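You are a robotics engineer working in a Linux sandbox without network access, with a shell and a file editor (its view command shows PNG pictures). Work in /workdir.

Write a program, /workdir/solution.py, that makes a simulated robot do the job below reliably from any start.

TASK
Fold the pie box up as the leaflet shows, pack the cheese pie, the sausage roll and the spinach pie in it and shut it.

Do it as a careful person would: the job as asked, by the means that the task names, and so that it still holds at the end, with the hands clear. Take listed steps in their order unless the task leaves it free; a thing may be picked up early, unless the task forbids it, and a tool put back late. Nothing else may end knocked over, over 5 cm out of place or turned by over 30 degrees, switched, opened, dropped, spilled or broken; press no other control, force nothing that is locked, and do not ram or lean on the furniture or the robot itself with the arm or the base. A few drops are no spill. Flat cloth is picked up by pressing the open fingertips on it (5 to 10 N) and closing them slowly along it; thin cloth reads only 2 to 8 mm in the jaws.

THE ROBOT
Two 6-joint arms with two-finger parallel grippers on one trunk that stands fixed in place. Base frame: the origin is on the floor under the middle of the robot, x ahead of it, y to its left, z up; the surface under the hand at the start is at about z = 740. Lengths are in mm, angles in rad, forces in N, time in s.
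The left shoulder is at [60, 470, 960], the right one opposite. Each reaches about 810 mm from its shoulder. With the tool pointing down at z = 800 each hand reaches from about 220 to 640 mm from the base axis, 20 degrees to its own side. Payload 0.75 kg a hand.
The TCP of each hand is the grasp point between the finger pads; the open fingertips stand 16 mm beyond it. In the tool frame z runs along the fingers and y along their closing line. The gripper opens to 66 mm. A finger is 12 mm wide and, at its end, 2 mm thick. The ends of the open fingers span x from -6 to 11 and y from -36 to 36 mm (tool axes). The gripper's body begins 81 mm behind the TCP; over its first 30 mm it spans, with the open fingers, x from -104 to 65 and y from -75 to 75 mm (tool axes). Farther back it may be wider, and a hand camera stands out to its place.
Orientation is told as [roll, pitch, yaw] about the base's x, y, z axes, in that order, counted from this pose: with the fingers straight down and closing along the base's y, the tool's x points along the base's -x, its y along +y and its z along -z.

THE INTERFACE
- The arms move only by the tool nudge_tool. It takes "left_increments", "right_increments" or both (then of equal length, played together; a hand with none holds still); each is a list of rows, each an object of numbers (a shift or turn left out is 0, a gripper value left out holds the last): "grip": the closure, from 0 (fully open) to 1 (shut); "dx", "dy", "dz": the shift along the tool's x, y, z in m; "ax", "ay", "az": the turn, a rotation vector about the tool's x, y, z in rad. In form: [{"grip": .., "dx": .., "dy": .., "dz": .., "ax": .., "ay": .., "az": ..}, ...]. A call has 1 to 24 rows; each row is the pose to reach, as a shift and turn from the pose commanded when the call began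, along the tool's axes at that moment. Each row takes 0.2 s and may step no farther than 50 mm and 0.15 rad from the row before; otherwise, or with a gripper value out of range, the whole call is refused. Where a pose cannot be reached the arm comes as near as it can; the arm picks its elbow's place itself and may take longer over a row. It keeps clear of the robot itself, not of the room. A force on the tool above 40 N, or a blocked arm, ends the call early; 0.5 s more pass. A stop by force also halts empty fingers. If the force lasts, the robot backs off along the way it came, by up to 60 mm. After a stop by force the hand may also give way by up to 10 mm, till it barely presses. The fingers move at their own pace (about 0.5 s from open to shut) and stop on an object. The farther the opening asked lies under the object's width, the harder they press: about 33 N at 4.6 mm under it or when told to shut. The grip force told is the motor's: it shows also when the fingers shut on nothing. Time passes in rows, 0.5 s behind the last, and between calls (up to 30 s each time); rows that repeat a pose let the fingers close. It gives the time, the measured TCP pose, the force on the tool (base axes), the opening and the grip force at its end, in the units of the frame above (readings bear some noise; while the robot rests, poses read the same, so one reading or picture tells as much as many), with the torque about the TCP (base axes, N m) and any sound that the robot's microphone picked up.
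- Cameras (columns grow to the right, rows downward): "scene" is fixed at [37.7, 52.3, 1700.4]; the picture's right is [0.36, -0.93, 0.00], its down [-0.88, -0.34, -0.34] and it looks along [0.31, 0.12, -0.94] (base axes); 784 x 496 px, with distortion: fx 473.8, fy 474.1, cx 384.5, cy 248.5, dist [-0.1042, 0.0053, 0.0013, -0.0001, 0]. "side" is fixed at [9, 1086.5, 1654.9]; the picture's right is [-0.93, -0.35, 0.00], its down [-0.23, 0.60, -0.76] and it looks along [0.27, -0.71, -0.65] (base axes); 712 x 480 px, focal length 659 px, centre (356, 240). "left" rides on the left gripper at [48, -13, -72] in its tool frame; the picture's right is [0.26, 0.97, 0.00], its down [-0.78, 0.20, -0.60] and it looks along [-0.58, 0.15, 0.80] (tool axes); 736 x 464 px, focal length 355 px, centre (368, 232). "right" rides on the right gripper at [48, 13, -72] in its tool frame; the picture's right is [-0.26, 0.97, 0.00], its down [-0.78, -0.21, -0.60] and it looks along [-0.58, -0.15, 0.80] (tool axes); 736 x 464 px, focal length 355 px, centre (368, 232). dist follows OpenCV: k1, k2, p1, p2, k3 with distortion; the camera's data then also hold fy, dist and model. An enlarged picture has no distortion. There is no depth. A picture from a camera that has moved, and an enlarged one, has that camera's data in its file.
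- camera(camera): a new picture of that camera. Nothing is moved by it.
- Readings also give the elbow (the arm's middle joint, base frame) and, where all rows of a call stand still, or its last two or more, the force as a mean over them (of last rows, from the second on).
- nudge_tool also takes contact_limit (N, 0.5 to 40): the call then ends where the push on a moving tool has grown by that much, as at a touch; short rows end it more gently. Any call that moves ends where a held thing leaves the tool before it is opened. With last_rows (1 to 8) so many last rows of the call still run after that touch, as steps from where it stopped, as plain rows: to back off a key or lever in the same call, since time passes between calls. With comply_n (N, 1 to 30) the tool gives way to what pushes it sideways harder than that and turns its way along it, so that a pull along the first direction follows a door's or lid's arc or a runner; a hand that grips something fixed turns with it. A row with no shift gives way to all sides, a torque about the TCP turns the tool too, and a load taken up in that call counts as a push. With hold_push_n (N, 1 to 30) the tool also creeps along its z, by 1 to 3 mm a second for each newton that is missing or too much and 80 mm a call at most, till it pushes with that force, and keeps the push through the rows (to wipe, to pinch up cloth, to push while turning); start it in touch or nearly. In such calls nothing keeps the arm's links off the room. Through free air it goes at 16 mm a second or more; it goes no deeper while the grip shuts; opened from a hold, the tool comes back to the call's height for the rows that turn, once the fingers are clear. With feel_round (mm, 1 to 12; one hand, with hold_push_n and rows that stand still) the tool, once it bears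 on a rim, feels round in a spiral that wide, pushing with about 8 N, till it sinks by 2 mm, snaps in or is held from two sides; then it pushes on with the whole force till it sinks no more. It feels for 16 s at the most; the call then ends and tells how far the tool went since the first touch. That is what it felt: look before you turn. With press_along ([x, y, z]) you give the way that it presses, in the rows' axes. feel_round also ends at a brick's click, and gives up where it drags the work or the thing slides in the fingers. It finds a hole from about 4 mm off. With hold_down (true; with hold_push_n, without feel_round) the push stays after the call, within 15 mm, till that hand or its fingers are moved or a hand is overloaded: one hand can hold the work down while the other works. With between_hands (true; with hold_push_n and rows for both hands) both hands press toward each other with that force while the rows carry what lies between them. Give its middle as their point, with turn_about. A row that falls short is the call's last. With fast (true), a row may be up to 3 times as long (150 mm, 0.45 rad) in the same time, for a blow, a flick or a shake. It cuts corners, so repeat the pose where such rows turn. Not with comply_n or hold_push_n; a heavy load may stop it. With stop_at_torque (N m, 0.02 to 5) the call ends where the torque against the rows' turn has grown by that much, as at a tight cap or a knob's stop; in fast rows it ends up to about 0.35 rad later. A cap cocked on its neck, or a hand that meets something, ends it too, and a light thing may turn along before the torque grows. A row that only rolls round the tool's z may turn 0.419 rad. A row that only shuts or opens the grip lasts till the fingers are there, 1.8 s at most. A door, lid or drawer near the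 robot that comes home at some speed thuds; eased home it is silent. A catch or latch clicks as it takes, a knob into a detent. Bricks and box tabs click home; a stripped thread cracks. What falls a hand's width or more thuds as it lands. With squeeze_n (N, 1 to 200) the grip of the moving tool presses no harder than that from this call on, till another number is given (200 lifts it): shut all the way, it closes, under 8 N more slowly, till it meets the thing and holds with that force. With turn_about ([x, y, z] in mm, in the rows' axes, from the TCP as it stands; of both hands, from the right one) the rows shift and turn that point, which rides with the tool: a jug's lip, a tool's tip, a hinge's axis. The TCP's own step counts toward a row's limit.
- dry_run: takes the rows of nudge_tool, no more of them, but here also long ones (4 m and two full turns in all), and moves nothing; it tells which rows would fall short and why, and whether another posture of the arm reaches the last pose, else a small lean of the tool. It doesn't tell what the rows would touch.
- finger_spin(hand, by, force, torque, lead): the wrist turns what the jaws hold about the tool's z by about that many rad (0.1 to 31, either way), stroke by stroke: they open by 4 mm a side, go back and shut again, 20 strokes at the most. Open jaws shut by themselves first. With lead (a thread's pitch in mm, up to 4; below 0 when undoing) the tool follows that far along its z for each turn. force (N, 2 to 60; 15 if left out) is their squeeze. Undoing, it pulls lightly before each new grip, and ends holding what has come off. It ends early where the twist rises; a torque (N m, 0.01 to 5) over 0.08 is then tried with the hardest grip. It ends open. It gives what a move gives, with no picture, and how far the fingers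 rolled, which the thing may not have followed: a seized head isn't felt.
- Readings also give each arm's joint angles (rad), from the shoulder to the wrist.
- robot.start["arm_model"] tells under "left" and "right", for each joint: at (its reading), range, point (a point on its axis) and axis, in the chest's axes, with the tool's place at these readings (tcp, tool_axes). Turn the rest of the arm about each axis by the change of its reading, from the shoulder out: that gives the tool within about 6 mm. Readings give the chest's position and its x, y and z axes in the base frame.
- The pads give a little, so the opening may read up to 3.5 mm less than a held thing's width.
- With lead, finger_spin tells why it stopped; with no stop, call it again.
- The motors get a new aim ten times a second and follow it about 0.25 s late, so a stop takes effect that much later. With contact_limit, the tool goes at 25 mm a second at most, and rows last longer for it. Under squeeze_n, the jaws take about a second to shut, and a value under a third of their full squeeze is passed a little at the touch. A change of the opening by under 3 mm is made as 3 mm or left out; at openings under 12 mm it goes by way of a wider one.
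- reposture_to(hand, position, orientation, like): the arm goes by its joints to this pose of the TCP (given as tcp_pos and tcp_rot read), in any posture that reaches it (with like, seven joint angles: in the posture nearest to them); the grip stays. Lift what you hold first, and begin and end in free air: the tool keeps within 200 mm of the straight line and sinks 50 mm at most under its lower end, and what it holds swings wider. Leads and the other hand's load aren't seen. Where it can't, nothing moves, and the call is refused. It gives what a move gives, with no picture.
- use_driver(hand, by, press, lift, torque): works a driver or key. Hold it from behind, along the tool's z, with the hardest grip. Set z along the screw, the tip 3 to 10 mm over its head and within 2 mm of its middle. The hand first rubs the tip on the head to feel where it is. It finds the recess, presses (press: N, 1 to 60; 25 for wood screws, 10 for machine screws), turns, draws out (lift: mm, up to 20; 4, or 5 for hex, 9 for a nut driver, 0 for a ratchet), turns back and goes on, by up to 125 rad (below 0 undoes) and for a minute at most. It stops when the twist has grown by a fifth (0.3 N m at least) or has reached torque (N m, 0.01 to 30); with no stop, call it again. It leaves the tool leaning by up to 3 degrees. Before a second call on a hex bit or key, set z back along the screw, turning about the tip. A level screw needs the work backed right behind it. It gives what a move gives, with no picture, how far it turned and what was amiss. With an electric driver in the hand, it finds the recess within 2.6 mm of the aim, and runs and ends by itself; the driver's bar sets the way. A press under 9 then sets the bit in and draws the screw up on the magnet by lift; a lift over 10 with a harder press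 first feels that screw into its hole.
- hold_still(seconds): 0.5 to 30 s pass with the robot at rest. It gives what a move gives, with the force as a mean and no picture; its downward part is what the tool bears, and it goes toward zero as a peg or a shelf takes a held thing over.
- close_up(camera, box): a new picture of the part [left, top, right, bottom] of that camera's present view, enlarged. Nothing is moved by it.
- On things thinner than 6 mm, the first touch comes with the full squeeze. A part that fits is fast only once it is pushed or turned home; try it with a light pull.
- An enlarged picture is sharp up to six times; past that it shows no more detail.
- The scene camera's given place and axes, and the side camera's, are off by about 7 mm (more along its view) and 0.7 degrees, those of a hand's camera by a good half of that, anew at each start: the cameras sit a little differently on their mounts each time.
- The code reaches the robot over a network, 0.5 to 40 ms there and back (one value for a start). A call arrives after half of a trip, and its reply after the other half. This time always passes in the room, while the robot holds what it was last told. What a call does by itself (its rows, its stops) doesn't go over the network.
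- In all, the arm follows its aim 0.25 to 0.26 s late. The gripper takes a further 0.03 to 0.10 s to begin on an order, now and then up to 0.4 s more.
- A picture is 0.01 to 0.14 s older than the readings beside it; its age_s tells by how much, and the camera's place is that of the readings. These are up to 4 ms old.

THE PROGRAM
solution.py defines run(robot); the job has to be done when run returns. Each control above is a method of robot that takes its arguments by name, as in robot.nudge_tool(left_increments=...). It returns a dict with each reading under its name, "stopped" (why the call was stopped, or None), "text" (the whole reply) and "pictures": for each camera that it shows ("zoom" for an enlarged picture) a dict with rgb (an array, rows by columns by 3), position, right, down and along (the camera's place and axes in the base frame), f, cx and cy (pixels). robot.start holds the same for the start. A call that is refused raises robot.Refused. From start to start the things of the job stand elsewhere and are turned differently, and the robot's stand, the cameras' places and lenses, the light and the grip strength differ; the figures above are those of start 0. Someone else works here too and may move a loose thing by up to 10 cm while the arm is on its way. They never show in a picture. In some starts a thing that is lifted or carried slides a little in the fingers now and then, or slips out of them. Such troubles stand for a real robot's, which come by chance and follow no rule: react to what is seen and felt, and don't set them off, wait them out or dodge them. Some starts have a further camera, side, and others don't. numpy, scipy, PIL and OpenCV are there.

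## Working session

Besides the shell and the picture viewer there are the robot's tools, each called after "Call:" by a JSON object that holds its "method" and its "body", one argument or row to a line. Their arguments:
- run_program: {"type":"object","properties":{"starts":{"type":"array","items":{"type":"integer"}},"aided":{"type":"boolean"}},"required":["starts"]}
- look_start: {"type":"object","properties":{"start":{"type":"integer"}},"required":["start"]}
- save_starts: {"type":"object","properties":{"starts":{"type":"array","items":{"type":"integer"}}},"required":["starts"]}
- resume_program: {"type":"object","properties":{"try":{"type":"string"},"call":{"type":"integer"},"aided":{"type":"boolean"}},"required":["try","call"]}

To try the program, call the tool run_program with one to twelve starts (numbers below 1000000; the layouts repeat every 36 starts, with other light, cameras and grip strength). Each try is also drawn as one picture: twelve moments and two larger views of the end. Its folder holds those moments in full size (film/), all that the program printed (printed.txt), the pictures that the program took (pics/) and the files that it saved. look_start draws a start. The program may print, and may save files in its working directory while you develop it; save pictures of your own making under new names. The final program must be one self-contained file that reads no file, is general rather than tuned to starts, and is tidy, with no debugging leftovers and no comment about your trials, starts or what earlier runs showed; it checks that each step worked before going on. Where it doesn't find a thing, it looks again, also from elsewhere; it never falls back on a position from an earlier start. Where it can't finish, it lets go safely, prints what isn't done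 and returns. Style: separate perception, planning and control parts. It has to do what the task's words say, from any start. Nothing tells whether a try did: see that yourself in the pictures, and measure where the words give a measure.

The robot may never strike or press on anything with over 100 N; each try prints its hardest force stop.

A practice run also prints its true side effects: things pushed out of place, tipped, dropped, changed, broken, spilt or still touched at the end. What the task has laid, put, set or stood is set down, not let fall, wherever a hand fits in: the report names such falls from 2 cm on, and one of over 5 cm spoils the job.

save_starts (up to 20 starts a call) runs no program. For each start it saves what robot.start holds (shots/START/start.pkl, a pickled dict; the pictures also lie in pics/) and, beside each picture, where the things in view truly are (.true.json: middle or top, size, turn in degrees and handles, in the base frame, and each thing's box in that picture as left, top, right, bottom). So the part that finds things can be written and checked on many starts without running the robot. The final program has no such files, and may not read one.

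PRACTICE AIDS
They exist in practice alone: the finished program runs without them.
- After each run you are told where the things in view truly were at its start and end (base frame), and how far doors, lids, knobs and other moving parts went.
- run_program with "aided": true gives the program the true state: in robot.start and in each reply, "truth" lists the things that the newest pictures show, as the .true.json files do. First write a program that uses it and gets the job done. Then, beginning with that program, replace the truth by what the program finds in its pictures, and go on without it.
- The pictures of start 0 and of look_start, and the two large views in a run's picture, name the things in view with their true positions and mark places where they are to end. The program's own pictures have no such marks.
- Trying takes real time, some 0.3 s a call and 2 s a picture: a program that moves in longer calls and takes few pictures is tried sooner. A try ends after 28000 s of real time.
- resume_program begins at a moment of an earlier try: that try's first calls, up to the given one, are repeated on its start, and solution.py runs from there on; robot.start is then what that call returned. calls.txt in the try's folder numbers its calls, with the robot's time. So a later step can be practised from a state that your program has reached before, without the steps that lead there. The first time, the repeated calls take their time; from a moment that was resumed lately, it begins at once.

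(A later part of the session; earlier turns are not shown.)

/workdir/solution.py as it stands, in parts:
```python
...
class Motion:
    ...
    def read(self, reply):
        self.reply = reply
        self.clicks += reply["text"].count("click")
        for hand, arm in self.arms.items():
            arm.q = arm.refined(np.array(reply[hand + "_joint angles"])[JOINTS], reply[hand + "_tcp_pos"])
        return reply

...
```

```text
truly, parts that move: pie box front wall turns from 90 (shut) to 0 (open) degrees: 0 at the start, 0 to 144.2 on the way, 89.4 at the end; pie box right outer wall turns from 90 (shut) to 0 (open) degrees: -0 at the start, -5.3 to 90.4 on the way, 89.6 at the end; pie box right front ear turns from 90 (shut) to 0 (open) degrees: -0 at the start, -7.1 to 154.3 on the way, 89.5 at the end; pie box right wall top turns from 90 (shut) to 0 (open) degrees: 0 at the start, -0.1 to 103 on the way, 89.7 at the end; pie box back wall turns from 90 (shut) to 0 (open) degrees: -0 at the start, -0 to 147.9 on the way, 90.6 at the end; pie box right back ear turns from 90 (shut) to 0 (open) degrees: 0 at the start, -20.8 to 158.4 on the way, 89.5 at the end; pie box right inner wall turns from 90 (shut) to 0 (open) degrees: 0 at the start, 0 to 106.2 on the way, 89.7 at the end; pie box left front ear turns from 90 (shut) to 0 (open) degrees: -0 at the start, -27.3 to 153.6 on the way, 89.5 at the end
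The box is folded, packed and shut.

start 54: the program ran to its end; ended at 934 s after 540 calls; force stops 0; side effects: none; picture: runs/080_start54/film.png
truly, at the start (base frame, mm): pie box middle [402.0, 286.0, 741.0], turned -104.0 degrees; cheese pie middle [364.0, -95.0, 754.0], turned -70.0 degrees; pie box inside top [406.0, 285.0, 742.0], turned -104.0 degrees; sausage roll middle [447.0, -64.0, 755.0], turned -70.0 degrees; spinach pie middle [529.0, -34.0, 754.0], turned -70.0 degrees; pie box right front ear middle [288.0, 196.0, 741.0], turned to -0.0 degrees (shut 90.0, open 0.0); pie box front wall middle [314.0, 308.0, 741.0], turned to 0.0 degrees (shut 90.0, open 0.0); pie box right outer wall middle [372.0, 166.0, 741.0], turned to -0.0 degrees (shut 90.0, open 0.0); pie box right wall top middle [363.0, 133.0, 741.0], turned to 0.0 degrees (shut 90.0, open 0.0); pastry tray middle [447.0, -64.0, 744.0], turned -70.0 degrees; pie box right inner wall middle [355.0, 100.0, 741.0], turned to 0.0 degrees (shut 90.0, open 0.0); pie box right back ear middle [460.0, 153.0, 741.0], turned to 0.0 degrees (shut 90.0, open 0.0); pie box back wall middle [490.0, 263.0, 741.0], turned to -0.0 degrees (shut 90.0, open 0.0); pie box left front ear middle [344.0, 418.0, 741.0], turned to -0.0 degrees (shut 90.0, open 0.0); pie box left outer wall middle [432.0, 405.0, 741.0], turned to -0.0 degrees (shut 90.0, open 0.0); pie box left back ear middle [516.0, 375.0, 741.0], turned to 0.0 degrees (shut 90.0, open 0.0)
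truly, at the end (base frame, mm): pie box middle [392.0, 155.0, 741.0], turned -86.0 degrees; cheese pie middle [372.0, 188.0, 752.0], turned 4.0 degrees; pie box inside top [396.0, 155.0, 742.0], turned -86.0 degrees; sausage roll middle [431.0, 125.0, 753.0], turned 92.0 degrees; spinach pie middle [378.0, 116.0, 752.0], turned -125.0 degrees; dehumidifier fan middle [580.0, -540.0, 910.0], turned to -0.0 degrees (shut 0.0, open 360.0); pie box left wall top middle [386.0, 243.0, 805.0], turned to 87.9 degrees (shut 90.0, open 0.0); pie box left outer wall middle [386.0, 245.0, 773.0], turned to 89.6 degrees (shut 90.0, open 0.0); pie box left front ear middle [354.0, 241.0, 772.0], turned to 89.5 degrees (shut 90.0, open 0.0); pie box left lid wing middle [386.0, 237.0, 779.0], turned to 89.7 degrees (shut 90.0, open 0.0); pie box left inner wall middle [386.0, 240.0, 774.0], turned to 91.5 degrees (shut 90.0, open 0.0); pie box left back ear middle [418.0, 245.0, 771.0], turned to 89.5 degrees (shut 90.0, open 0.0); pie box lid middle [392.0, 155.0, 803.0], turned to 91.4 degrees (shut 90.0, open 0.0); pie box front wall middle [333.0, 151.0, 773.0], turned to 89.4 degrees (shut 90.0, open 0.0); pie box tuck flap middle [335.0, 151.0, 772.0], turned to 88.2 degrees (shut 90.0, open 0.0); pie box back wall middle [450.0, 158.0, 773.0], turned to 90.6 degrees (shut 90.0, open 0.0)
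truly, parts that move: pie box right front ear turns from 90 (shut) to 0 (open) degrees: -0 at the start, -6.4 to 149.2 on the way, 89.5 at the end; pie box front wall turns from 90 (shut) to 0 (open) degrees: 0 at the start, 0 to 143.6 on the way, 89.4 at the end; pie box right outer wall turns from 90 (shut) to 0 (open) degrees: -0 at the start, -0 to 90.4 on the way, 89.6 at the end; pie box right wall top turns from 90 (shut) to 0 (open) degrees: 0 at the start, -0.3 to 103.2 on the way, 89.8 at the end; pie box right inner wall turns from 90 (shut) to 0 (open) degrees: 0 at the start, 0 to 103.4 on the way, 89.6 at the end; pie box right back ear turns from 90 (shut) to 0 (open) degrees: 0 at the start, -21.2 to 154.3 on the way, 89.5 at the end; pie box back wall turns from 90 (shut) to 0 (open) degrees: -0 at the start, -0 to 148.1 on the way, 90.6 at the end; pie box left front ear turns from 90 (shut) to 0 (open) degrees: -0 at the start, -27.8 to 151.5 on the way, 89.5 at the end
The box is folded, packed and shut.

start 55: the program ran to its end; ended at 922 s after 533 calls; force stops 0; side effects: none; picture: runs/080_start55/film.png
truly, at the start (base frame, mm): pie box middle [295.0, 202.0, 741.0], turned -95.0 degrees; cheese pie middle [359.0, -95.0, 754.0], turned -75.0 degrees; pie box inside top [299.0, 201.0, 742.0], turned -95.0 degrees; sausage roll middle [443.0, -72.0, 755.0], turned -75.0 degrees; spinach pie middle [528.0, -48.0, 754.0], turned -75.0 degrees; pie box back wall middle [385.0, 194.0, 741.0], turned to -0.0 degrees (shut 90.0, open 0.0); pie box left back ear middle [394.0, 308.0, 741.0], turned to 0.0 degrees (shut 90.0, open 0.0); pie box lid middle [474.0, 186.0, 741.0], turned to -0.0 degrees (shut 90.0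, open 0.0); pie box left lid wing middle [485.0, 292.0, 741.0], turned to 0.0 degrees (shut 90.0, open 0.0); pie box left outer wall middle [306.0, 324.0, 741.0], turned to -0.0 degrees (shut 90.0, open 0.0); pie box right back ear middle [374.0, 80.0, 741.0], turned to 0.0 degrees (shut 90.0, open 0.0); pie box right lid wing middle [466.0, 80.0, 741.0], turned to 0.0 degrees (shut 90.0, open 0.0); pie box left wall top middle [309.0, 358.0, 741.0], turned to 0.0 degrees (shut 90.0, open 0.0); pie box tuck flap middle [560.0, 179.0, 741.0], turned to -0.0 degrees (shut 90.0, open 0.0); pie box right inner wall middle [279.0, 11.0, 741.0], turned to 0.0 degrees (shut 90.0, open 0.0); pie box left inner wall middle [312.0, 392.0, 741.0], turned to 0.0 degrees (shut 90.0, open 0.0)
truly, at the end (base frame, mm): pie box middle [370.0, 159.0, 741.0], turned -84.0 degrees; cheese pie middle [357.0, 197.0, 752.0], turned 3.0 degrees; pie box inside top [374.0, 159.0, 742.0], turned -84.0 degrees; sausage roll middle [410.0, 133.0, 753.0], turned 93.0 degrees; spinach pie middle [362.0, 121.0, 752.0], turned -131.0 degrees; dehumidifier fan middle [480.0, -540.0, 910.0], turned to -0.0 degrees (shut 0.0, open 360.0); dehumidifier switch middle [352.0, -720.0, 915.0], turned to -0.0 degrees (shut 0.0, open 56.0); pie box left wall top middle [360.0, 247.0, 805.0], turned to 88.8 degrees (shut 90.0, open 0.0); pie box left outer wall middle [360.0, 250.0, 773.0], turned to 89.6 degrees (shut 90.0, open 0.0); pie box left lid wing middle [361.0, 241.0, 779.0], turned to 90.1 degrees (shut 90.0, open 0.0); pie box left inner wall middle [361.0, 244.0, 774.0], turned to 90.6 degrees (shut 90.0, open 0.0); pie box left front ear middle [328.0, 244.0, 772.0], turned to 89.5 degrees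 (shut 90.0, open 0.0); pie box left back ear middle [392.0, 251.0, 771.0], turned to 89.5 degrees (shut 90.0, open 0.0); pie box lid middle [370.0, 159.0, 803.0], turned to 91.4 degrees (shut 90.0, open 0.0); pie box front wall middle [311.0, 153.0, 773.0], turned to 89.4 degrees (shut 90.0, open 0.0); pie box tuck flap middle [313.0, 153.0, 772.0], turned to 88.2 degrees (shut 90.0, open 0.0)
truly, parts that move: pie box back wall turns from 90 (shut) to 0 (open) degrees: -0 at the start, -0 to 147.2 on the way, 90.7 at the end; pie box left back ear turns from 90 (shut) to 0 (open) degrees: 0 at the start, -24.7 to 151.3 on the way, 89.5 at the end; pie box lid turns from 90 (shut) to 0 (open) degrees: -0 at the start, -4.2 to 91.4 on the way, 91.4 at the end; pie box left lid wing turns from 90 (shut) to 0 (open) degrees: 0 at the start, 0 to 152.4 on the way, 90.1 at the end; pie box left outer wall turns from 90 (shut) to 0 (open) degrees: -0 at the start, -0.4 to 90.4 on the way, 89.6 at the end; pie box right back ear turns from 90 (shut) to 0 (open) degrees: 0 at the start, -6.8 to 158.9 on the way, 89.5 at the end; pie box right lid wing turns from 90 (shut) to 0 (open) degrees: 0 at the start, 0 to 152.2 on the way, 90.1 at the end; pie box left wall top turns from 90 (shut) to 0 (open) degrees: 0 at the start, -0.3 to 100.8 on the way, 88.8 at the end
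The box is folded, packed and shut.

start 72: the program ran to its end; ended at 945 s after 540 calls; force stops 0; side effects: none; picture: runs/080_start72/film.png
truly, at the start (base frame, mm): pie box middle [322.0, 276.0, 741.0], turned -76.0 degrees; cheese pie middle [302.0, -76.0, 754.0], turned -78.0 degrees; pie box inside top [326.0, 277.0, 742.0], turned -76.0 degrees; sausage roll middle [388.0, -57.0, 755.0], turned -78.0 degrees; spinach pie middle [474.0, -39.0, 754.0], turned -78.0 degrees; pie box back wall middle [410.0, 298.0, 741.0], turned to -0.0 degrees (shut 90.0, open 0.0); pie box left back ear middle [380.0, 409.0, 741.0], turned to 0.0 degrees (shut 90.0, open 0.0); pie box lid middle [496.0, 320.0, 741.0], turned to -0.0 degrees (shut 90.0, open 0.0); pie box left lid wing middle [472.0, 424.0, 741.0], turned to 0.0 degrees (shut 90.0, open 0.0); pie box left outer wall middle [292.0, 395.0, 741.0], turned to -0.0 degrees (shut 90.0, open 0.0); pie box left wall top middle [284.0, 429.0, 741.0], turned to 0.0 degrees (shut 90.0, open 0.0); pie box right back ear middle [436.0, 187.0, 741.0], turned to 0.0 degrees (shut 90.0, open 0.0); pastry tray middle [388.0, -57.0, 744.0], turned -78.0 degrees; pie box right lid wing middle [524.0, 217.0, 741.0], turned to 0.0 degrees (shut 90.0, open 0.0); pie box tuck flap middle [580.0, 341.0, 741.0], turned to -0.0 degrees (shut 90.0, open 0.0); pie box left inner wall middle [275.0, 462.0, 741.0], turned to 0.0 degrees (shut 90.0, open 0.0)
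truly, at the end (base frame, mm): pie box middle [377.0, 154.0, 741.0], turned -86.0 degrees; cheese pie middle [363.0, 190.0, 752.0], turned 3.0 degrees; pie box inside top [381.0, 154.0, 742.0], turned -86.0 degrees; sausage roll middle [415.0, 127.0, 753.0], turned 93.0 degrees; spinach pie middle [363.0, 116.0, 752.0], turned -179.0 degrees; dehumidifier fan middle [480.0, -540.0, 910.0], turned to -0.0 degrees (shut 0.0, open 360.0); dehumidifier switch middle [352.0, -720.0, 915.0], turned to -0.0 degrees (shut 0.0, open 56.0); pie box left wall top middle [371.0, 242.0, 805.0], turned to 88.7 degrees (shut 90.0, open 0.0); pie box left outer wall middle [371.0, 244.0, 773.0], turned to 89.6 degrees (shut 90.0, open 0.0); pie box left front ear middle [338.0, 240.0, 772.0], turned to 89.5 degrees (shut 90.0, open 0.0); pie box left lid wing middle [372.0, 235.0, 779.0], turned to 92.1 degrees (shut 90.0, open 0.0); pie box left inner wall middle [371.0, 239.0, 774.0], turned to 90.6 degrees (shut 90.0, open 0.0); pie box left back ear middle [403.0, 244.0, 771.0], turned to 89.5 degrees (shut 90.0, open 0.0); pie box lid middle [378.0, 154.0, 803.0], turned to 91.5 degrees (shut 90.0, open 0.0); pie box front wall middle [319.0, 149.0, 773.0], turned to 89.4 degrees (shut 90.0, open 0.0); pie box tuck flap middle [321.0, 150.0, 772.0], turned to 88.1 degrees (shut 90.0, open 0.0)
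truly, parts that move: pie box back wall turns from 90 (shut) to 0 (open) degrees: -0 at the start, -0 to 148 on the way, 90.6 at the end; pie box left back ear turns from 90 (shut) to 0 (open) degrees: 0 at the start, -26.3 to 156.5 on the way, 89.5 at the end; pie box lid turns from 90 (shut) to 0 (open) degrees: -0 at the start, -1.1 to 91.5 on the way, 91.5 at the end; pie box left lid wing turns from 90 (shut) to 0 (open) degrees: 0 at the start, 0 to 155.5 on the way, 92.1 at the end; pie box left outer wall turns from 90 (shut) to 0 (open) degrees: -0 at the start, -0.3 to 90.4 on the way, 89.6 at the end; pie box left wall top turns from 90 (shut) to 0 (open) degrees: 0 at the start, -0.2 to 102.6 on the way, 88.7 at the end; pie box right back ear turns from 90 (shut) to 0 (open) degrees: 0 at the start, -8.1 to 159.5 on the way, 89.5 at the end; pie box right lid wing turns from 90 (shut) to 0 (open) degrees: 0 at the start, -0.7 to 156 on the way, 92.3 at the end
The box is folded, packed and shut.

start 74: the program ran to its end; ended at 920 s after 527 calls; force stops 0; side effects: none; picture: runs/080_start74/film.png
truly, at the start (base frame, mm): pie box middle [310.0, 160.0, 741.0], turned -111.0 degrees; cheese pie middle [374.0, -105.0, 754.0], turned -175.0 degrees; pie box inside top [314.0, 159.0, 742.0], turned -111.0 degrees; sausage roll middle [382.0, -193.0, 755.0], turned -175.0 degrees; spinach pie middle [390.0, -280.0, 754.0], turned -175.0 degrees; pie box back wall middle [395.0, 129.0, 741.0], turned to -0.0 degrees (shut 90.0, open 0.0); pie box left back ear middle [433.0, 236.0, 741.0], turned to 0.0 degrees (shut 90.0, open 0.0); pie box left outer wall middle [353.0, 276.0, 741.0], turned to -0.0 degrees (shut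 90.0, open 0.0); pie box left wall top middle [365.0, 308.0, 741.0], turned to 0.0 degrees (shut 90.0, open 0.0); pie box lid middle [478.0, 97.0, 741.0], turned to -0.0 degrees (shut 90.0, open 0.0); pie box left lid wing middle [517.0, 197.0, 741.0], turned to 0.0 degrees (shut 90.0, open 0.0); pie box front wall middle [225.0, 192.0, 741.0], turned to 0.0 degrees (shut 90.0, open 0.0); pie box left inner wall middle [377.0, 339.0, 741.0], turned to 0.0 degrees (shut 90.0, open 0.0); pie box left front ear middle [267.0, 299.0, 741.0], turned to -0.0 degrees (shut 90.0, open 0.0); pie box right back ear middle [353.0, 22.0, 741.0], turned to 0.0 degrees (shut 90.0, open 0.0); pie box right outer wall middle [267.0, 45.0, 741.0], turned to -0.0 degrees (shut 90.0, open 0.0)
truly, at the end (base frame, mm): pie box middle [380.0, 152.0, 741.0], turned -85.0 degrees; cheese pie middle [358.0, 189.0, 752.0], turned 5.0 degrees; pie box inside top [384.0, 152.0, 742.0], turned -85.0 degrees; sausage roll middle [422.0, 121.0, 753.0], turned 93.0 degrees; spinach pie middle [362.0, 114.0, 752.0], turned -24.0 degrees; dehumidifier fan middle [480.0, -640.0, 910.0], turned to -0.0 degrees (shut 0.0, open 360.0); pie box left wall top middle [372.0, 240.0, 805.0], turned to 88.5 degrees (shut 90.0, open 0.0); pie box left outer wall middle [372.0, 242.0, 773.0], turned to 89.6 degrees (shut 90.0, open 0.0); pie box left front ear middle [340.0, 237.0, 772.0], turned to 89.5 degrees (shut 90.0, open 0.0); pie box left lid wing middle [373.0, 232.0, 779.0], turned to 93.3 degrees (shut 90.0, open 0.0); pie box left inner wall middle [372.0, 237.0, 774.0], turned to 90.8 degrees (shut 90.0, open 0.0); pie box left back ear middle [404.0, 243.0, 771.0], turned to 89.5 degrees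 (shut 90.0, open 0.0); pie box lid middle [380.0, 152.0, 803.0], turned to 91.5 degrees (shut 90.0, open 0.0); pastry tray middle [382.0, -193.0, 744.0], turned -175.0 degrees; pie box front wall middle [321.0, 146.0, 773.0], turned to 89.4 degrees (shut 90.0, open 0.0); pie box tuck flap middle [324.0, 147.0, 772.0], turned to 88.1 degrees (shut 90.0, open 0.0)
truly, parts that move: pie box back wall turns from 90 (shut) to 0 (open) degrees: -0 at the start, -0 to 148.1 on the way, 90.6 at the end; pie box left back ear turns from 90 (shut) to 0 (open) degrees: 0 at the start, -27.4 to 156.1 on the way, 89.5 at the end; pie box left outer wall turns from 90 (shut) to 0 (open) degrees: -0 at the start, -0 to 90.4 on the way, 89.6 at the end; pie box left wall top turns from 90 (shut) to 0 (open) degrees: 0 at the start, -0.3 to 102.1 on the way, 88.5 at the end; pie box lid turns from 90 (shut) to 0 (open) degrees: -0 at the start, -2.3 to 91.5 on the way, 91.5 at the end; pie box left lid wing turns from 90 (shut) to 0 (open) degrees: 0 at the start, 0 to 157.6 on the way, 93.3 at the end; pie box front wall turns from 90 (shut) to 0 (open) degrees: 0 at the start, 0 to 143.7 on the way, 89.4 at the end; pie box left inner wall turns from 90 (shut) to 0 (open) degrees: 0 at the start, 0 to 105.2 on the way, 90.8 at the end
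The box is folded, packed and shut.

start 75: the program ran to its end; ended at 969 s after 561 calls; force stops 0; side effects: none; picture: runs/080_start75/film.png
truly, at the start (base frame, mm): pie box middle [343.0, 175.0, 741.0], turned -70.0 degrees; cheese pie middle [356.0, -75.0, 756.0], turned -163.0 degrees; pie box inside top [347.0, 177.0, 742.0], turned -70.0 degrees; sausage roll middle [381.0, -159.0, 756.0], turned -163.0 degrees; spinach pie middle [406.0, -243.0, 754.0], turned -163.0 degrees; pastry tray middle [381.0, -159.0, 745.0], turned -163.0 degrees; pie box right inner wall middle [409.0, -4.0, 741.0], turned to -0.0 degrees (shut 90.0, open 0.0); pie box right front ear middle [299.0, 38.0, 741.0], turned to -0.0 degrees (shut 90.0, open 0.0); pie box right wall top middle [397.0, 28.0, 741.0], turned to -0.0 degrees (shut 90.0, open 0.0); pie box back wall middle [429.0, 206.0, 741.0], turned to -0.1 degrees (shut 90.0, open 0.0); pie box right outer wall middle [385.0, 60.0, 741.0], turned to 0.0 degrees (shut 90.0, open 0.0); pie box left outer wall middle [301.0, 291.0, 741.0], turned to -0.0 degrees (shut 90.0, open 0.0); pie box left back ear middle [388.0, 313.0, 741.0], turned to -0.0 degrees (shut 90.0, open 0.0); pie box front wall middle [259.0, 145.0, 741.0], turned to 0.1 degrees (shut 90.0, open 0.0); pie box left wall top middle [290.0, 323.0, 741.0], turned to 0.0 degrees (shut 90.0, open 0.0); pie box left front ear middle [221.0, 253.0, 741.0], turned to -0.0 degrees (shut 90.0, open 0.0)
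truly, at the end (base frame, mm): pie box middle [376.0, 153.0, 741.0], turned -84.0 degrees; cheese pie middle [360.0, 192.0, 752.0], turned 5.0 degrees; pie box inside top [380.0, 154.0, 742.0], turned -84.0 degrees; sausage roll middle [417.0, 131.0, 753.0], turned 98.0 degrees; spinach pie middle [366.0, 118.0, 752.0], turned -4.0 degrees; dehumidifier fan middle [530.0, -590.0, 910.0], turned to -0.0 degrees (shut 0.0, open 360.0); pie box left wall top middle [367.0, 242.0, 805.0], turned to 88.5 degrees (shut 90.0, open 0.0); pie box left outer wall middle [367.0, 244.0, 773.0], turned to 89.6 degrees (shut 90.0, open 0.0); pie box left lid wing middle [368.0, 235.0, 779.0], turned to 91.5 degrees (shut 90.0, open 0.0); pie box left front ear middle [334.0, 238.0, 772.0], turned to 89.5 degrees (shut 90.0, open 0.0); pie box left inner wall middle [367.0, 239.0, 774.0], turned to 90.8 degrees (shut 90.0, open 0.0); pie box left back ear middle [399.0, 245.0, 771.0], turned to 89.5 degrees (shut 90.0, open 0.0); dehumidifier switch middle [401.0, -770.0, 915.0], turned to -0.0 degrees (shut 0.0, open 56.0); pie box lid middle [376.0, 153.0, 803.0], turned to 91.5 degrees (shut 90.0, open 0.0); pie box front wall middle [317.0, 147.0, 773.0], turned to 89.4 degrees (shut 90.0, open 0.0); pie box tuck flap middle [320.0, 148.0, 772.0], turned to 88.1 degrees (shut 90.0, open 0.0)
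truly, parts that move: pie box right inner wall turns from 90 (shut) to 0 (open) degrees: -0 at the start, -0.1 to 107.5 on the way, 86.4 at the end; pie box right front ear turns from 90 (shut) to 0 (open) degrees: -0 at the start, -5.8 to 154 on the way, 89.5 at the end; pie box right wall top turns from 90 (shut) to 0 (open) degrees: -0 at the start, -0.4 to 103.2 on the way, 92.9 at the end; pie box back wall turns from 90 (shut) to 0 (open) degrees: -0.1 at the start, -0.1 to 148 on the way, 90.6 at the end; pie box right outer wall turns from 90 (shut) to 0 (open) degrees: 0 at the start, -2.7 to 90.4 on the way, 89.6 at the end; pie box left outer wall turns from 90 (shut) to 0 (open) degrees: -0 at the start, -0.7 to 91 on the way, 89.6 at the end; pie box left back ear turns from 90 (shut) to 0 (open) degrees: -0 at the start, -26 to 156 on the way, 89.5 at the end; pie box front wall turns from 90 (shut) to 0 (open) degrees: 0.1 at the start, -0 to 142.7 on the way, 89.4 at the end
The box is folded, packed and shut.

start 80: the program ran to its end; ended at 929 s after 520 calls; force stops 0; side effects: none; picture: runs/080_start80/film.png
truly, at the start (base frame, mm): pie box middle [362.0, 20.0, 741.0], turned -126.0 degrees; cheese pie middle [600.0, -329.0, 754.0], turned 78.0 degrees; pie box inside top [365.0, 18.0, 742.0], turned -126.0 degrees; sausage roll middle [514.0, -311.0, 755.0], turned 78.0 degrees; spinach pie middle [428.0, -293.0, 754.0], turned 78.0 degrees; pastry tray middle [514.0, -311.0, 744.0], turned 78.0 degrees; pie box right lid wing middle [447.0, -172.0, 741.0], turned to 0.0 degrees (shut 90.0, open 0.0); pie box front wall middle [288.0, 72.0, 741.0], turned to 0.0 degrees (shut 90.0, open 0.0); pie box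 right front ear middle [223.0, -21.0, 741.0], turned to -0.0 degrees (shut 90.0, open 0.0); pie box right outer wall middle [290.0, -80.0, 741.0], turned to -0.0 degrees (shut 90.0, open 0.0); pie box right wall top middle [270.0, -108.0, 741.0], turned to 0.0 degrees (shut 90.0, open 0.0); pie box right back ear middle [368.0, -125.0, 741.0], turned to 0.0 degrees (shut 90.0, open 0.0); pie box right inner wall middle [251.0, -135.0, 741.0], turned to 0.0 degrees (shut 90.0, open 0.0); pie box back wall middle [436.0, -33.0, 741.0], turned to -0.0 degrees (shut 90.0, open 0.0); pie box left front ear middle [356.0, 165.0, 741.0], turned to -0.0 degrees (shut 90.0, open 0.0); pie box left outer wall middle [433.0, 120.0, 741.0], turned to -0.0 degrees (shut 90.0, open 0.0)
truly, at the end (base frame, mm): pie box middle [389.0, 155.0, 741.0], turned -84.0 degrees; cheese pie middle [372.0, 188.0, 752.0], turned -174.0 degrees; pie box inside top [393.0, 155.0, 742.0], turned -84.0 degrees; sausage roll middle [432.0, 127.0, 753.0], turned -84.0 degrees; spinach pie middle [379.0, 115.0, 752.0], turned -125.0 degrees; pie box left wall top middle [379.0, 243.0, 805.0], turned to 88.4 degrees (shut 90.0, open 0.0); pie box left outer wall middle [379.0, 245.0, 773.0], turned to 89.6 degrees (shut 90.0, open 0.0); pie box left front ear middle [347.0, 239.0, 772.0], turned to 89.5 degrees (shut 90.0, open 0.0); pie box left lid wing middle [380.0, 236.0, 779.0], turned to 90.6 degrees (shut 90.0, open 0.0); pie box left inner wall middle [380.0, 240.0, 774.0], turned to 91.0 degrees (shut 90.0, open 0.0); pie box left back ear middle [411.0, 246.0, 771.0], turned to 89.5 degrees (shut 90.0, open 0.0); pastry tray middle [514.0, -311.0, 744.0], turned 78.0 degrees; dehumidifier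 fan middle [530.0, -740.0, 910.0], turned to -0.0 degrees (shut 0.0, open 360.0); pie box lid middle [389.0, 155.0, 803.0], turned to 91.3 degrees (shut 90.0, open 0.0); pie box front wall middle [330.0, 148.0, 773.0], turned to 89.4 degrees (shut 90.0, open 0.0); pie box tuck flap middle [332.0, 149.0, 772.0], turned to 88.2 degrees (shut 90.0, open 0.0)
truly, parts that move: pie box right lid wing turns from 90 (shut) to 0 (open) degrees: 0 at the start, 0 to 154.5 on the way, 91.3 at the end; pie box front wall turns from 90 (shut) to 0 (open) degrees: 0 at the start, 0 to 143.7 on the way, 89.4 at the end; pie box right front ear turns from 90 (shut) to 0 (open) degrees: -0 at the start, -6.4 to 150 on the way, 89.5 at the end; pie box right outer wall turns from 90 (shut) to 0 (open) degrees: -0 at the start, -3 to 90.4 on the way, 89.6 at the end; pie box right wall top turns from 90 (shut) to 0 (open) degrees: 0 at the start, -0.3 to 99.1 on the way, 88.2 at the end; pie box right back ear turns from 90 (shut) to 0 (open) degrees: 0 at the start, -18.9 to 160 on the way, 89.5 at the end; pie box right inner wall turns from 90 (shut) to 0 (open) degrees: 0 at the start, 0 to 105.5 on the way, 91.2 at the end; pie box back wall turns from 90 (shut) to 0 (open) degrees: -0 at the start, -0 to 147 on the way, 90.7 at the end
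The box is folded, packed and shut.

start 81: the program ran to its end; ended at 986 s after 564 calls; force stops 0; side effects: none; picture: runs/080_start81/film.png
truly, at the start (base frame, mm): pie box middle [384.0, 315.0, 741.0], turned -69.0 degrees; cheese pie middle [409.0, -136.0, 754.0], turned -29.0 degrees; pie box inside top [387.0, 316.0, 742.0], turned -69.0 degrees; sausage roll middle [452.0, -59.0, 755.0], turned -29.0 degrees; spinach pie middle [495.0, 18.0, 754.0], turned -29.0 degrees; pie box front wall middle [299.0, 282.0, 741.0], turned to 0.0 degrees (shut 90.0, open 0.0); pie box right front ear middle [341.0, 176.0, 741.0], turned to -0.0 degrees (shut 90.0, open 0.0); pie box right outer wall middle [428.0, 200.0, 741.0], turned to -0.0 degrees (shut 90.0, open 0.0); pie box right wall top middle [440.0, 168.0, 741.0], turned to 0.0 degrees (shut 90.0, open 0.0); pie box right inner wall middle [452.0, 136.0, 741.0], turned to 0.0 degrees (shut 90.0, open 0.0); pie box right back ear middle [507.0, 240.0, 741.0], turned to 0.0 degrees (shut 90.0, open 0.0); pie box back wall middle [468.0, 347.0, 741.0], turned to -0.0 degrees (shut 90.0, open 0.0); pie box left front ear middle [260.0, 390.0, 741.0], turned to -0.0 degrees (shut 90.0, open 0.0); pie box left outer wall middle [340.0, 429.0, 741.0], turned to -0.0 degrees (shut 90.0, open 0.0); pie box left wall top middle [327.0, 461.0, 741.0], turned to 0.0 degrees (shut 90.0, open 0.0); pastry tray middle [452.0, -59.0, 744.0], turned -29.0 degrees
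truly, at the end (base frame, mm): pie box middle [352.0, 164.0, 741.0], turned -89.0 degrees; cheese pie middle [336.0, 201.0, 752.0], turned -180.0 degrees; pie box inside top [356.0, 164.0, 742.0], turned -89.0 degrees; sausage roll middle [391.0, 133.0, 753.0], turned -90.0 degrees; spinach pie middle [338.0, 126.0, 752.0], turned -104.0 degrees; dehumidifier fan middle [530.0, -490.0, 910.0], turned to -0.0 degrees (shut 0.0, open 360.0); pie box left wall top middle [351.0, 252.0, 805.0], turned to 88.1 degrees (shut 90.0, open 0.0); pie box left outer wall middle [351.0, 255.0, 773.0], turned to 89.6 degrees (shut 90.0, open 0.0); pie box left lid wing middle [351.0, 245.0, 779.0], turned to 92.3 degrees (shut 90.0, open 0.0); pie box left front ear middle [319.0, 252.0, 772.0], turned to 89.5 degrees (shut 90.0, open 0.0); pie box left inner wall middle [351.0, 250.0, 774.0], turned to 91.3 degrees (shut 90.0, open 0.0); pie box left back ear middle [383.0, 253.0, 771.0], turned to 89.5 degrees (shut 90.0, open 0.0); pie box lid middle [353.0, 164.0, 803.0], turned to 91.3 degrees (shut 90.0, open 0.0); pie box front wall middle [293.0, 163.0, 773.0], turned to 89.4 degrees (shut 90.0, open 0.0); pie box tuck flap middle [296.0, 163.0, 772.0], turned to 88.3 degrees (shut 90.0, open 0.0); pie box back wall middle [410.0, 164.0, 773.0], turned to 90.8 degrees (shut 90.0, open 0.0)
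truly, parts that move: pie box front wall turns from 90 (shut) to 0 (open) degrees: 0 at the start, 0 to 143.7 on the way, 89.4 at the end; pie box right front ear turns from 90 (shut) to 0 (open) degrees: -0 at the start, -6.4 to 147.1 on the way, 89.5 at the end; pie box right outer wall turns from 90 (shut) to 0 (open) degrees: -0 at the start, -4.6 to 90.4 on the way, 89.6 at the end; pie box right wall top turns from 90 (shut) to 0 (open) degrees: 0 at the start, -0.6 to 103.3 on the way, 89.9 at the end; pie box right inner wall turns from 90 (shut) to 0 (open) degrees: 0 at the start, -0.6 to 107.3 on the way, 89.4 at the end; pie box right back ear turns from 90 (shut) to 0 (open) degrees: 0 at the start, -7.8 to 155.2 on the way, 89.5 at the end; pie box back wall turns from 90 (shut) to 0 (open) degrees: -0 at the start, -0 to 147.9 on the way, 90.8 at the end; pie box left front ear turns from 90 (shut) to 0 (open) degrees: -0 at the start, -28.1 to 153.5 on the way, 89.5 at the end
The box is folded, packed and shut.

start 85: the program ran to its end; ended at 927 s after 535 calls; force stops 0; side effects: none; picture: runs/080_start85/film.png
truly, at the start (base frame, mm): pie box middle [361.0, 277.0, 741.0], turned -72.0 degrees; cheese pie middle [384.0, -72.0, 754.0], turned 161.0 degrees; pie box inside top [365.0, 278.0, 742.0], turned -72.0 degrees; sausage roll middle [354.0, -155.0, 755.0], turned 161.0 degrees; spinach pie middle [325.0, -238.0, 754.0], turned 161.0 degrees; pastry tray middle [354.0, -155.0, 744.0], turned 161.0 degrees; pie box back wall middle [448.0, 304.0, 741.0], turned to -0.0 degrees (shut 90.0, open 0.0); pie box right outer wall middle [398.0, 159.0, 741.0], turned to -0.0 degrees (shut 90.0, open 0.0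); pie box right back ear middle [480.0, 194.0, 741.0], turned to 0.0 degrees (shut 90.0, open 0.0); pie box right wall top middle [409.0, 127.0, 741.0], turned to 0.0 degrees (shut 90.0, open 0.0); pie box front wall middle [275.0, 249.0, 741.0], turned to 0.0 degrees (shut 90.0, open 0.0); pie box right inner wall middle [419.0, 94.0, 741.0], turned to 0.0 degrees (shut 90.0, open 0.0); pie box right front ear middle [311.0, 141.0, 741.0], turned to -0.0 degrees (shut 90.0, open 0.0); pie box lid middle [533.0, 331.0, 741.0], turned to -0.0 degrees (shut 90.0, open 0.0); pie box left outer wall middle [324.0, 394.0, 741.0], turned to -0.0 degrees (shut 90.0, open 0.0); pie box left back ear middle [412.0, 413.0, 741.0], turned to 0.0 degrees (shut 90.0, open 0.0)
truly, at the end (base frame, mm): pie box middle [381.0, 152.0, 741.0], turned -85.0 degrees; cheese pie middle [363.0, 186.0, 752.0], turned 4.0 degrees; pie box inside top [385.0, 152.0, 742.0], turned -85.0 degrees; sausage roll middle [419.0, 124.0, 753.0], turned 94.0 degrees; spinach pie middle [370.0, 113.0, 752.0], turned -58.0 degrees; dehumidifier fan middle [530.0, -590.0, 910.0], turned to -0.0 degrees (shut 0.0, open 360.0); pie box left wall top middle [373.0, 240.0, 805.0], turned to 87.7 degrees (shut 90.0, open 0.0); pie box left outer wall middle [373.0, 242.0, 773.0], turned to 89.6 degrees (shut 90.0, open 0.0); pie box left front ear middle [341.0, 237.0, 772.0], turned to 89.5 degrees (shut 90.0, open 0.0); pie box left lid wing middle [374.0, 233.0, 779.0], turned to 91.2 degrees (shut 90.0, open 0.0); pie box left inner wall middle [373.0, 237.0, 774.0], turned to 91.7 degrees (shut 90.0, open 0.0); pie box left back ear middle [405.0, 242.0, 771.0], turned to 89.5 degrees (shut 90.0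, open 0.0); pie box lid middle [381.0, 152.0, 803.0], turned to 91.3 degrees (shut 90.0, open 0.0); pie box front wall middle [322.0, 147.0, 773.0], turned to 89.4 degrees (shut 90.0, open 0.0); pie box tuck flap middle [324.0, 147.0, 772.0], turned to 88.3 degrees (shut 90.0, open 0.0); pie box back wall middle [438.0, 156.0, 773.0], turned to 90.8 degrees (shut 90.0, open 0.0)
truly, parts that move: pie box back wall turns from 90 (shut) to 0 (open) degrees: -0 at the start, -0 to 148.3 on the way, 90.8 at the end; pie box right outer wall turns from 90 (shut) to 0 (open) degrees: -0 at the start, -2.4 to 90.4 on the way, 89.6 at the end; pie box right back ear turns from 90 (shut) to 0 (open) degrees: 0 at the start, -21.8 to 155.4 on the way, 89.5 at the end; pie box right wall top turns from 90 (shut) to 0 (open) degrees: 0 at the start, -0.3 to 100.3 on the way, 90.4 at the end; pie box front wall turns from 90 (shut) to 0 (open) degrees: 0 at the start, 0 to 143.1 on the way, 89.4 at the end; pie box right inner wall turns from 90 (shut) to 0 (open) degrees: 0 at the start, -0.2 to 105.6 on the way, 89 at the end; pie box right front ear turns from 90 (shut) to 0 (open) degrees: -0 at the start, -6.3 to 147.6 on the way, 89.5 at the end; pie box lid turns from 90 (shut) to 0 (open) degrees: -0 at the start, -0.4 to 91.3 on the way, 91.3 at the end
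The box is folded, packed and shut.

start 86: the program ran to its end; ended at 893 s after 527 calls; force stops 0; side effects: none; picture: runs/080_start86/film.png
truly, at the start (base frame, mm): pie box middle [307.0, 180.0, 741.0], turned -98.0 degrees; cheese pie middle [378.0, -101.0, 754.0], turned -114.0 degrees; pie box inside top [311.0, 179.0, 742.0], turned -98.0 degrees; sausage roll middle [459.0, -136.0, 755.0], turned -114.0 degrees; spinach pie middle [540.0, -172.0, 754.0], turned -114.0 degrees; pie box back wall middle [397.0, 167.0, 741.0], turned to -0.0 degrees (shut 90.0, open 0.0); pie box left back ear middle [411.0, 281.0, 741.0], turned to 0.0 degrees (shut 90.0, open 0.0); pie box left outer wall middle [324.0, 302.0, 741.0], turned to -0.0 degrees (shut 90.0, open 0.0); pie box lid middle [486.0, 155.0, 741.0], turned to -0.0 degrees (shut 90.0, open 0.0); pie box left wall top middle [329.0, 336.0, 741.0], turned to 0.0 degrees (shut 90.0, open 0.0); pie box left lid wing middle [502.0, 261.0, 741.0], turned to 0.0 degrees (shut 90.0, open 0.0); pie box front wall middle [218.0, 192.0, 741.0], turned to 0.0 degrees (shut 90.0, open 0.0); pie box right inner wall middle [282.0, -10.0, 741.0], turned to 0.0 degrees (shut 90.0, open 0.0); pie box right back ear middle [380.0, 54.0, 741.0], turned to 0.0 degrees (shut 90.0, open 0.0); pastry tray middle [459.0, -136.0, 744.0], turned -114.0 degrees; pie box left inner wall middle [333.0, 369.0, 741.0], turned to 0.0 degrees (shut 90.0, open 0.0)
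truly, at the end (base frame, mm): pie box middle [377.0, 147.0, 741.0], turned -86.0 degrees; cheese pie middle [360.0, 185.0, 752.0], turned 3.0 degrees; pie box inside top [381.0, 147.0, 742.0], turned -86.0 degrees; sausage roll middle [418.0, 122.0, 753.0], turned 93.0 degrees; spinach pie middle [365.0, 109.0, 752.0], turned 13.0 degrees; dehumidifier fan middle [480.0, -590.0, 910.0], turned to -0.0 degrees (shut 0.0, open 360.0); pie box left wall top middle [370.0, 235.0, 805.0], turned to 89.1 degrees (shut 90.0, open 0.0); pie box left outer wall middle [370.0, 238.0, 773.0], turned to 89.6 degrees (shut 90.0, open 0.0); pie box left lid wing middle [370.0, 229.0, 779.0], turned to 91.0 degrees (shut 90.0, open 0.0); pie box left front ear middle [338.0, 233.0, 772.0], turned to 89.5 degrees (shut 90.0, open 0.0); pie box left inner wall middle [371.0, 232.0, 774.0], turned to 90.2 degrees (shut 90.0, open 0.0); pie box left back ear middle [402.0, 237.0, 771.0], turned to 89.5 degrees (shut 90.0, open 0.0); pie box lid middle [377.0, 147.0, 803.0], turned to 91.1 degrees (shut 90.0, open 0.0); pie box front wall middle [318.0, 142.0, 773.0], turned to 89.3 degrees (shut 90.0, open 0.0); pie box tuck flap middle [320.0, 143.0, 772.0], turned to 88.5 degrees (shut 90.0, open 0.0); pie box back wall middle [435.0, 151.0, 773.0], turned to 90.9 degrees (shut 90.0, open 0.0)
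truly, parts that move: pie box back wall turns from 90 (shut) to 0 (open) degrees: -0 at the start, -0 to 147.3 on the way, 90.9 at the end; pie box left back ear turns from 90 (shut) to 0 (open) degrees: 0 at the start, -26 to 154.5 on the way, 89.5 at the end; pie box left outer wall turns from 90 (shut) to 0 (open) degrees: -0 at the start, -0.1 to 90.4 on the way, 89.6 at the end; pie box lid turns from 90 (shut) to 0 (open) degrees: -0 at the start, -1.1 to 91.1 on the way, 91.1 at the end; pie box left wall top turns from 90 (shut) to 0 (open) degrees: 0 at the start, -0.2 to 100.9 on the way, 89.1 at the end; pie box left lid wing turns from 90 (shut) to 0 (open) degrees: 0 at the start, 0 to 153.9 on the way, 91 at the end; pie box front wall turns from 90 (shut) to 0 (open) degrees: 0 at the start, 0 to 143.9 on the way, 89.3 at the end; pie box right inner wall turns from 90 (shut) to 0 (open) degrees: 0 at the start, 0 to 106.3 on the way, 89.2 at the end
The box is folded, packed and shut.
```

```bash
cd /workdir && ./mk final && wc -l solution.py && grep -n "open(\|pickle\|truth\|np.load\|np.save\|imwrite\|imread" solution.py | head -20; python -c "import ast;ast.parse(open('solution.py').read())"; sed -n 1,60p solution.py
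```

```text
2615 solution.py
from collections import Counter
from copy import copy
from functools import lru_cache, partial
from itertools import product

import cv2
import numpy as np
from scipy.optimize import least_squares
from scipy.sparse.csgraph import dijkstra
from scipy.spatial.transform import Rotation

rad, deg = np.radians, np.degrees

TABLE = 740.0
UP = np.array([0.0, 0.0, 1.0])
HANDS = ("left", "right")
FINGERS_DOWN = np.diag([-1.0, 1.0, -1.0])


def vec(*values):
    return np.array(values, float)


def norm(v):
    return float(np.linalg.norm(v))


def unit(v):
    return np.asarray(v, float) / norm(v)


def cross_matrix(v):
    return np.array([[0.0, -v[2], v[1]], [v[2], 0.0, -v[0]], [-v[1], v[0], 0.0]])


def turn(v):
    """The rotation matrix of a rotation vector."""
    return cv2.Rodrigues(np.asarray(v, float))[0]


def turn_vector(R):
    return Rotation.from_matrix(R).as_rotvec()


def nearest_rotation(M):
    U, _, V = np.linalg.svd(M)
    return U @ V


class Pose:
    """A rigid frame: rotation R and place p."""

    def __init__(self, p=(0, 0, 0), R=None):
        self.p = np.array(p, float)
        self.R = np.eye(3) if R is None else R

    def __call__(self, points):
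        return np.asarray(points, float) @ self.R.T + self.p

    def __matmul__(self, other):
```

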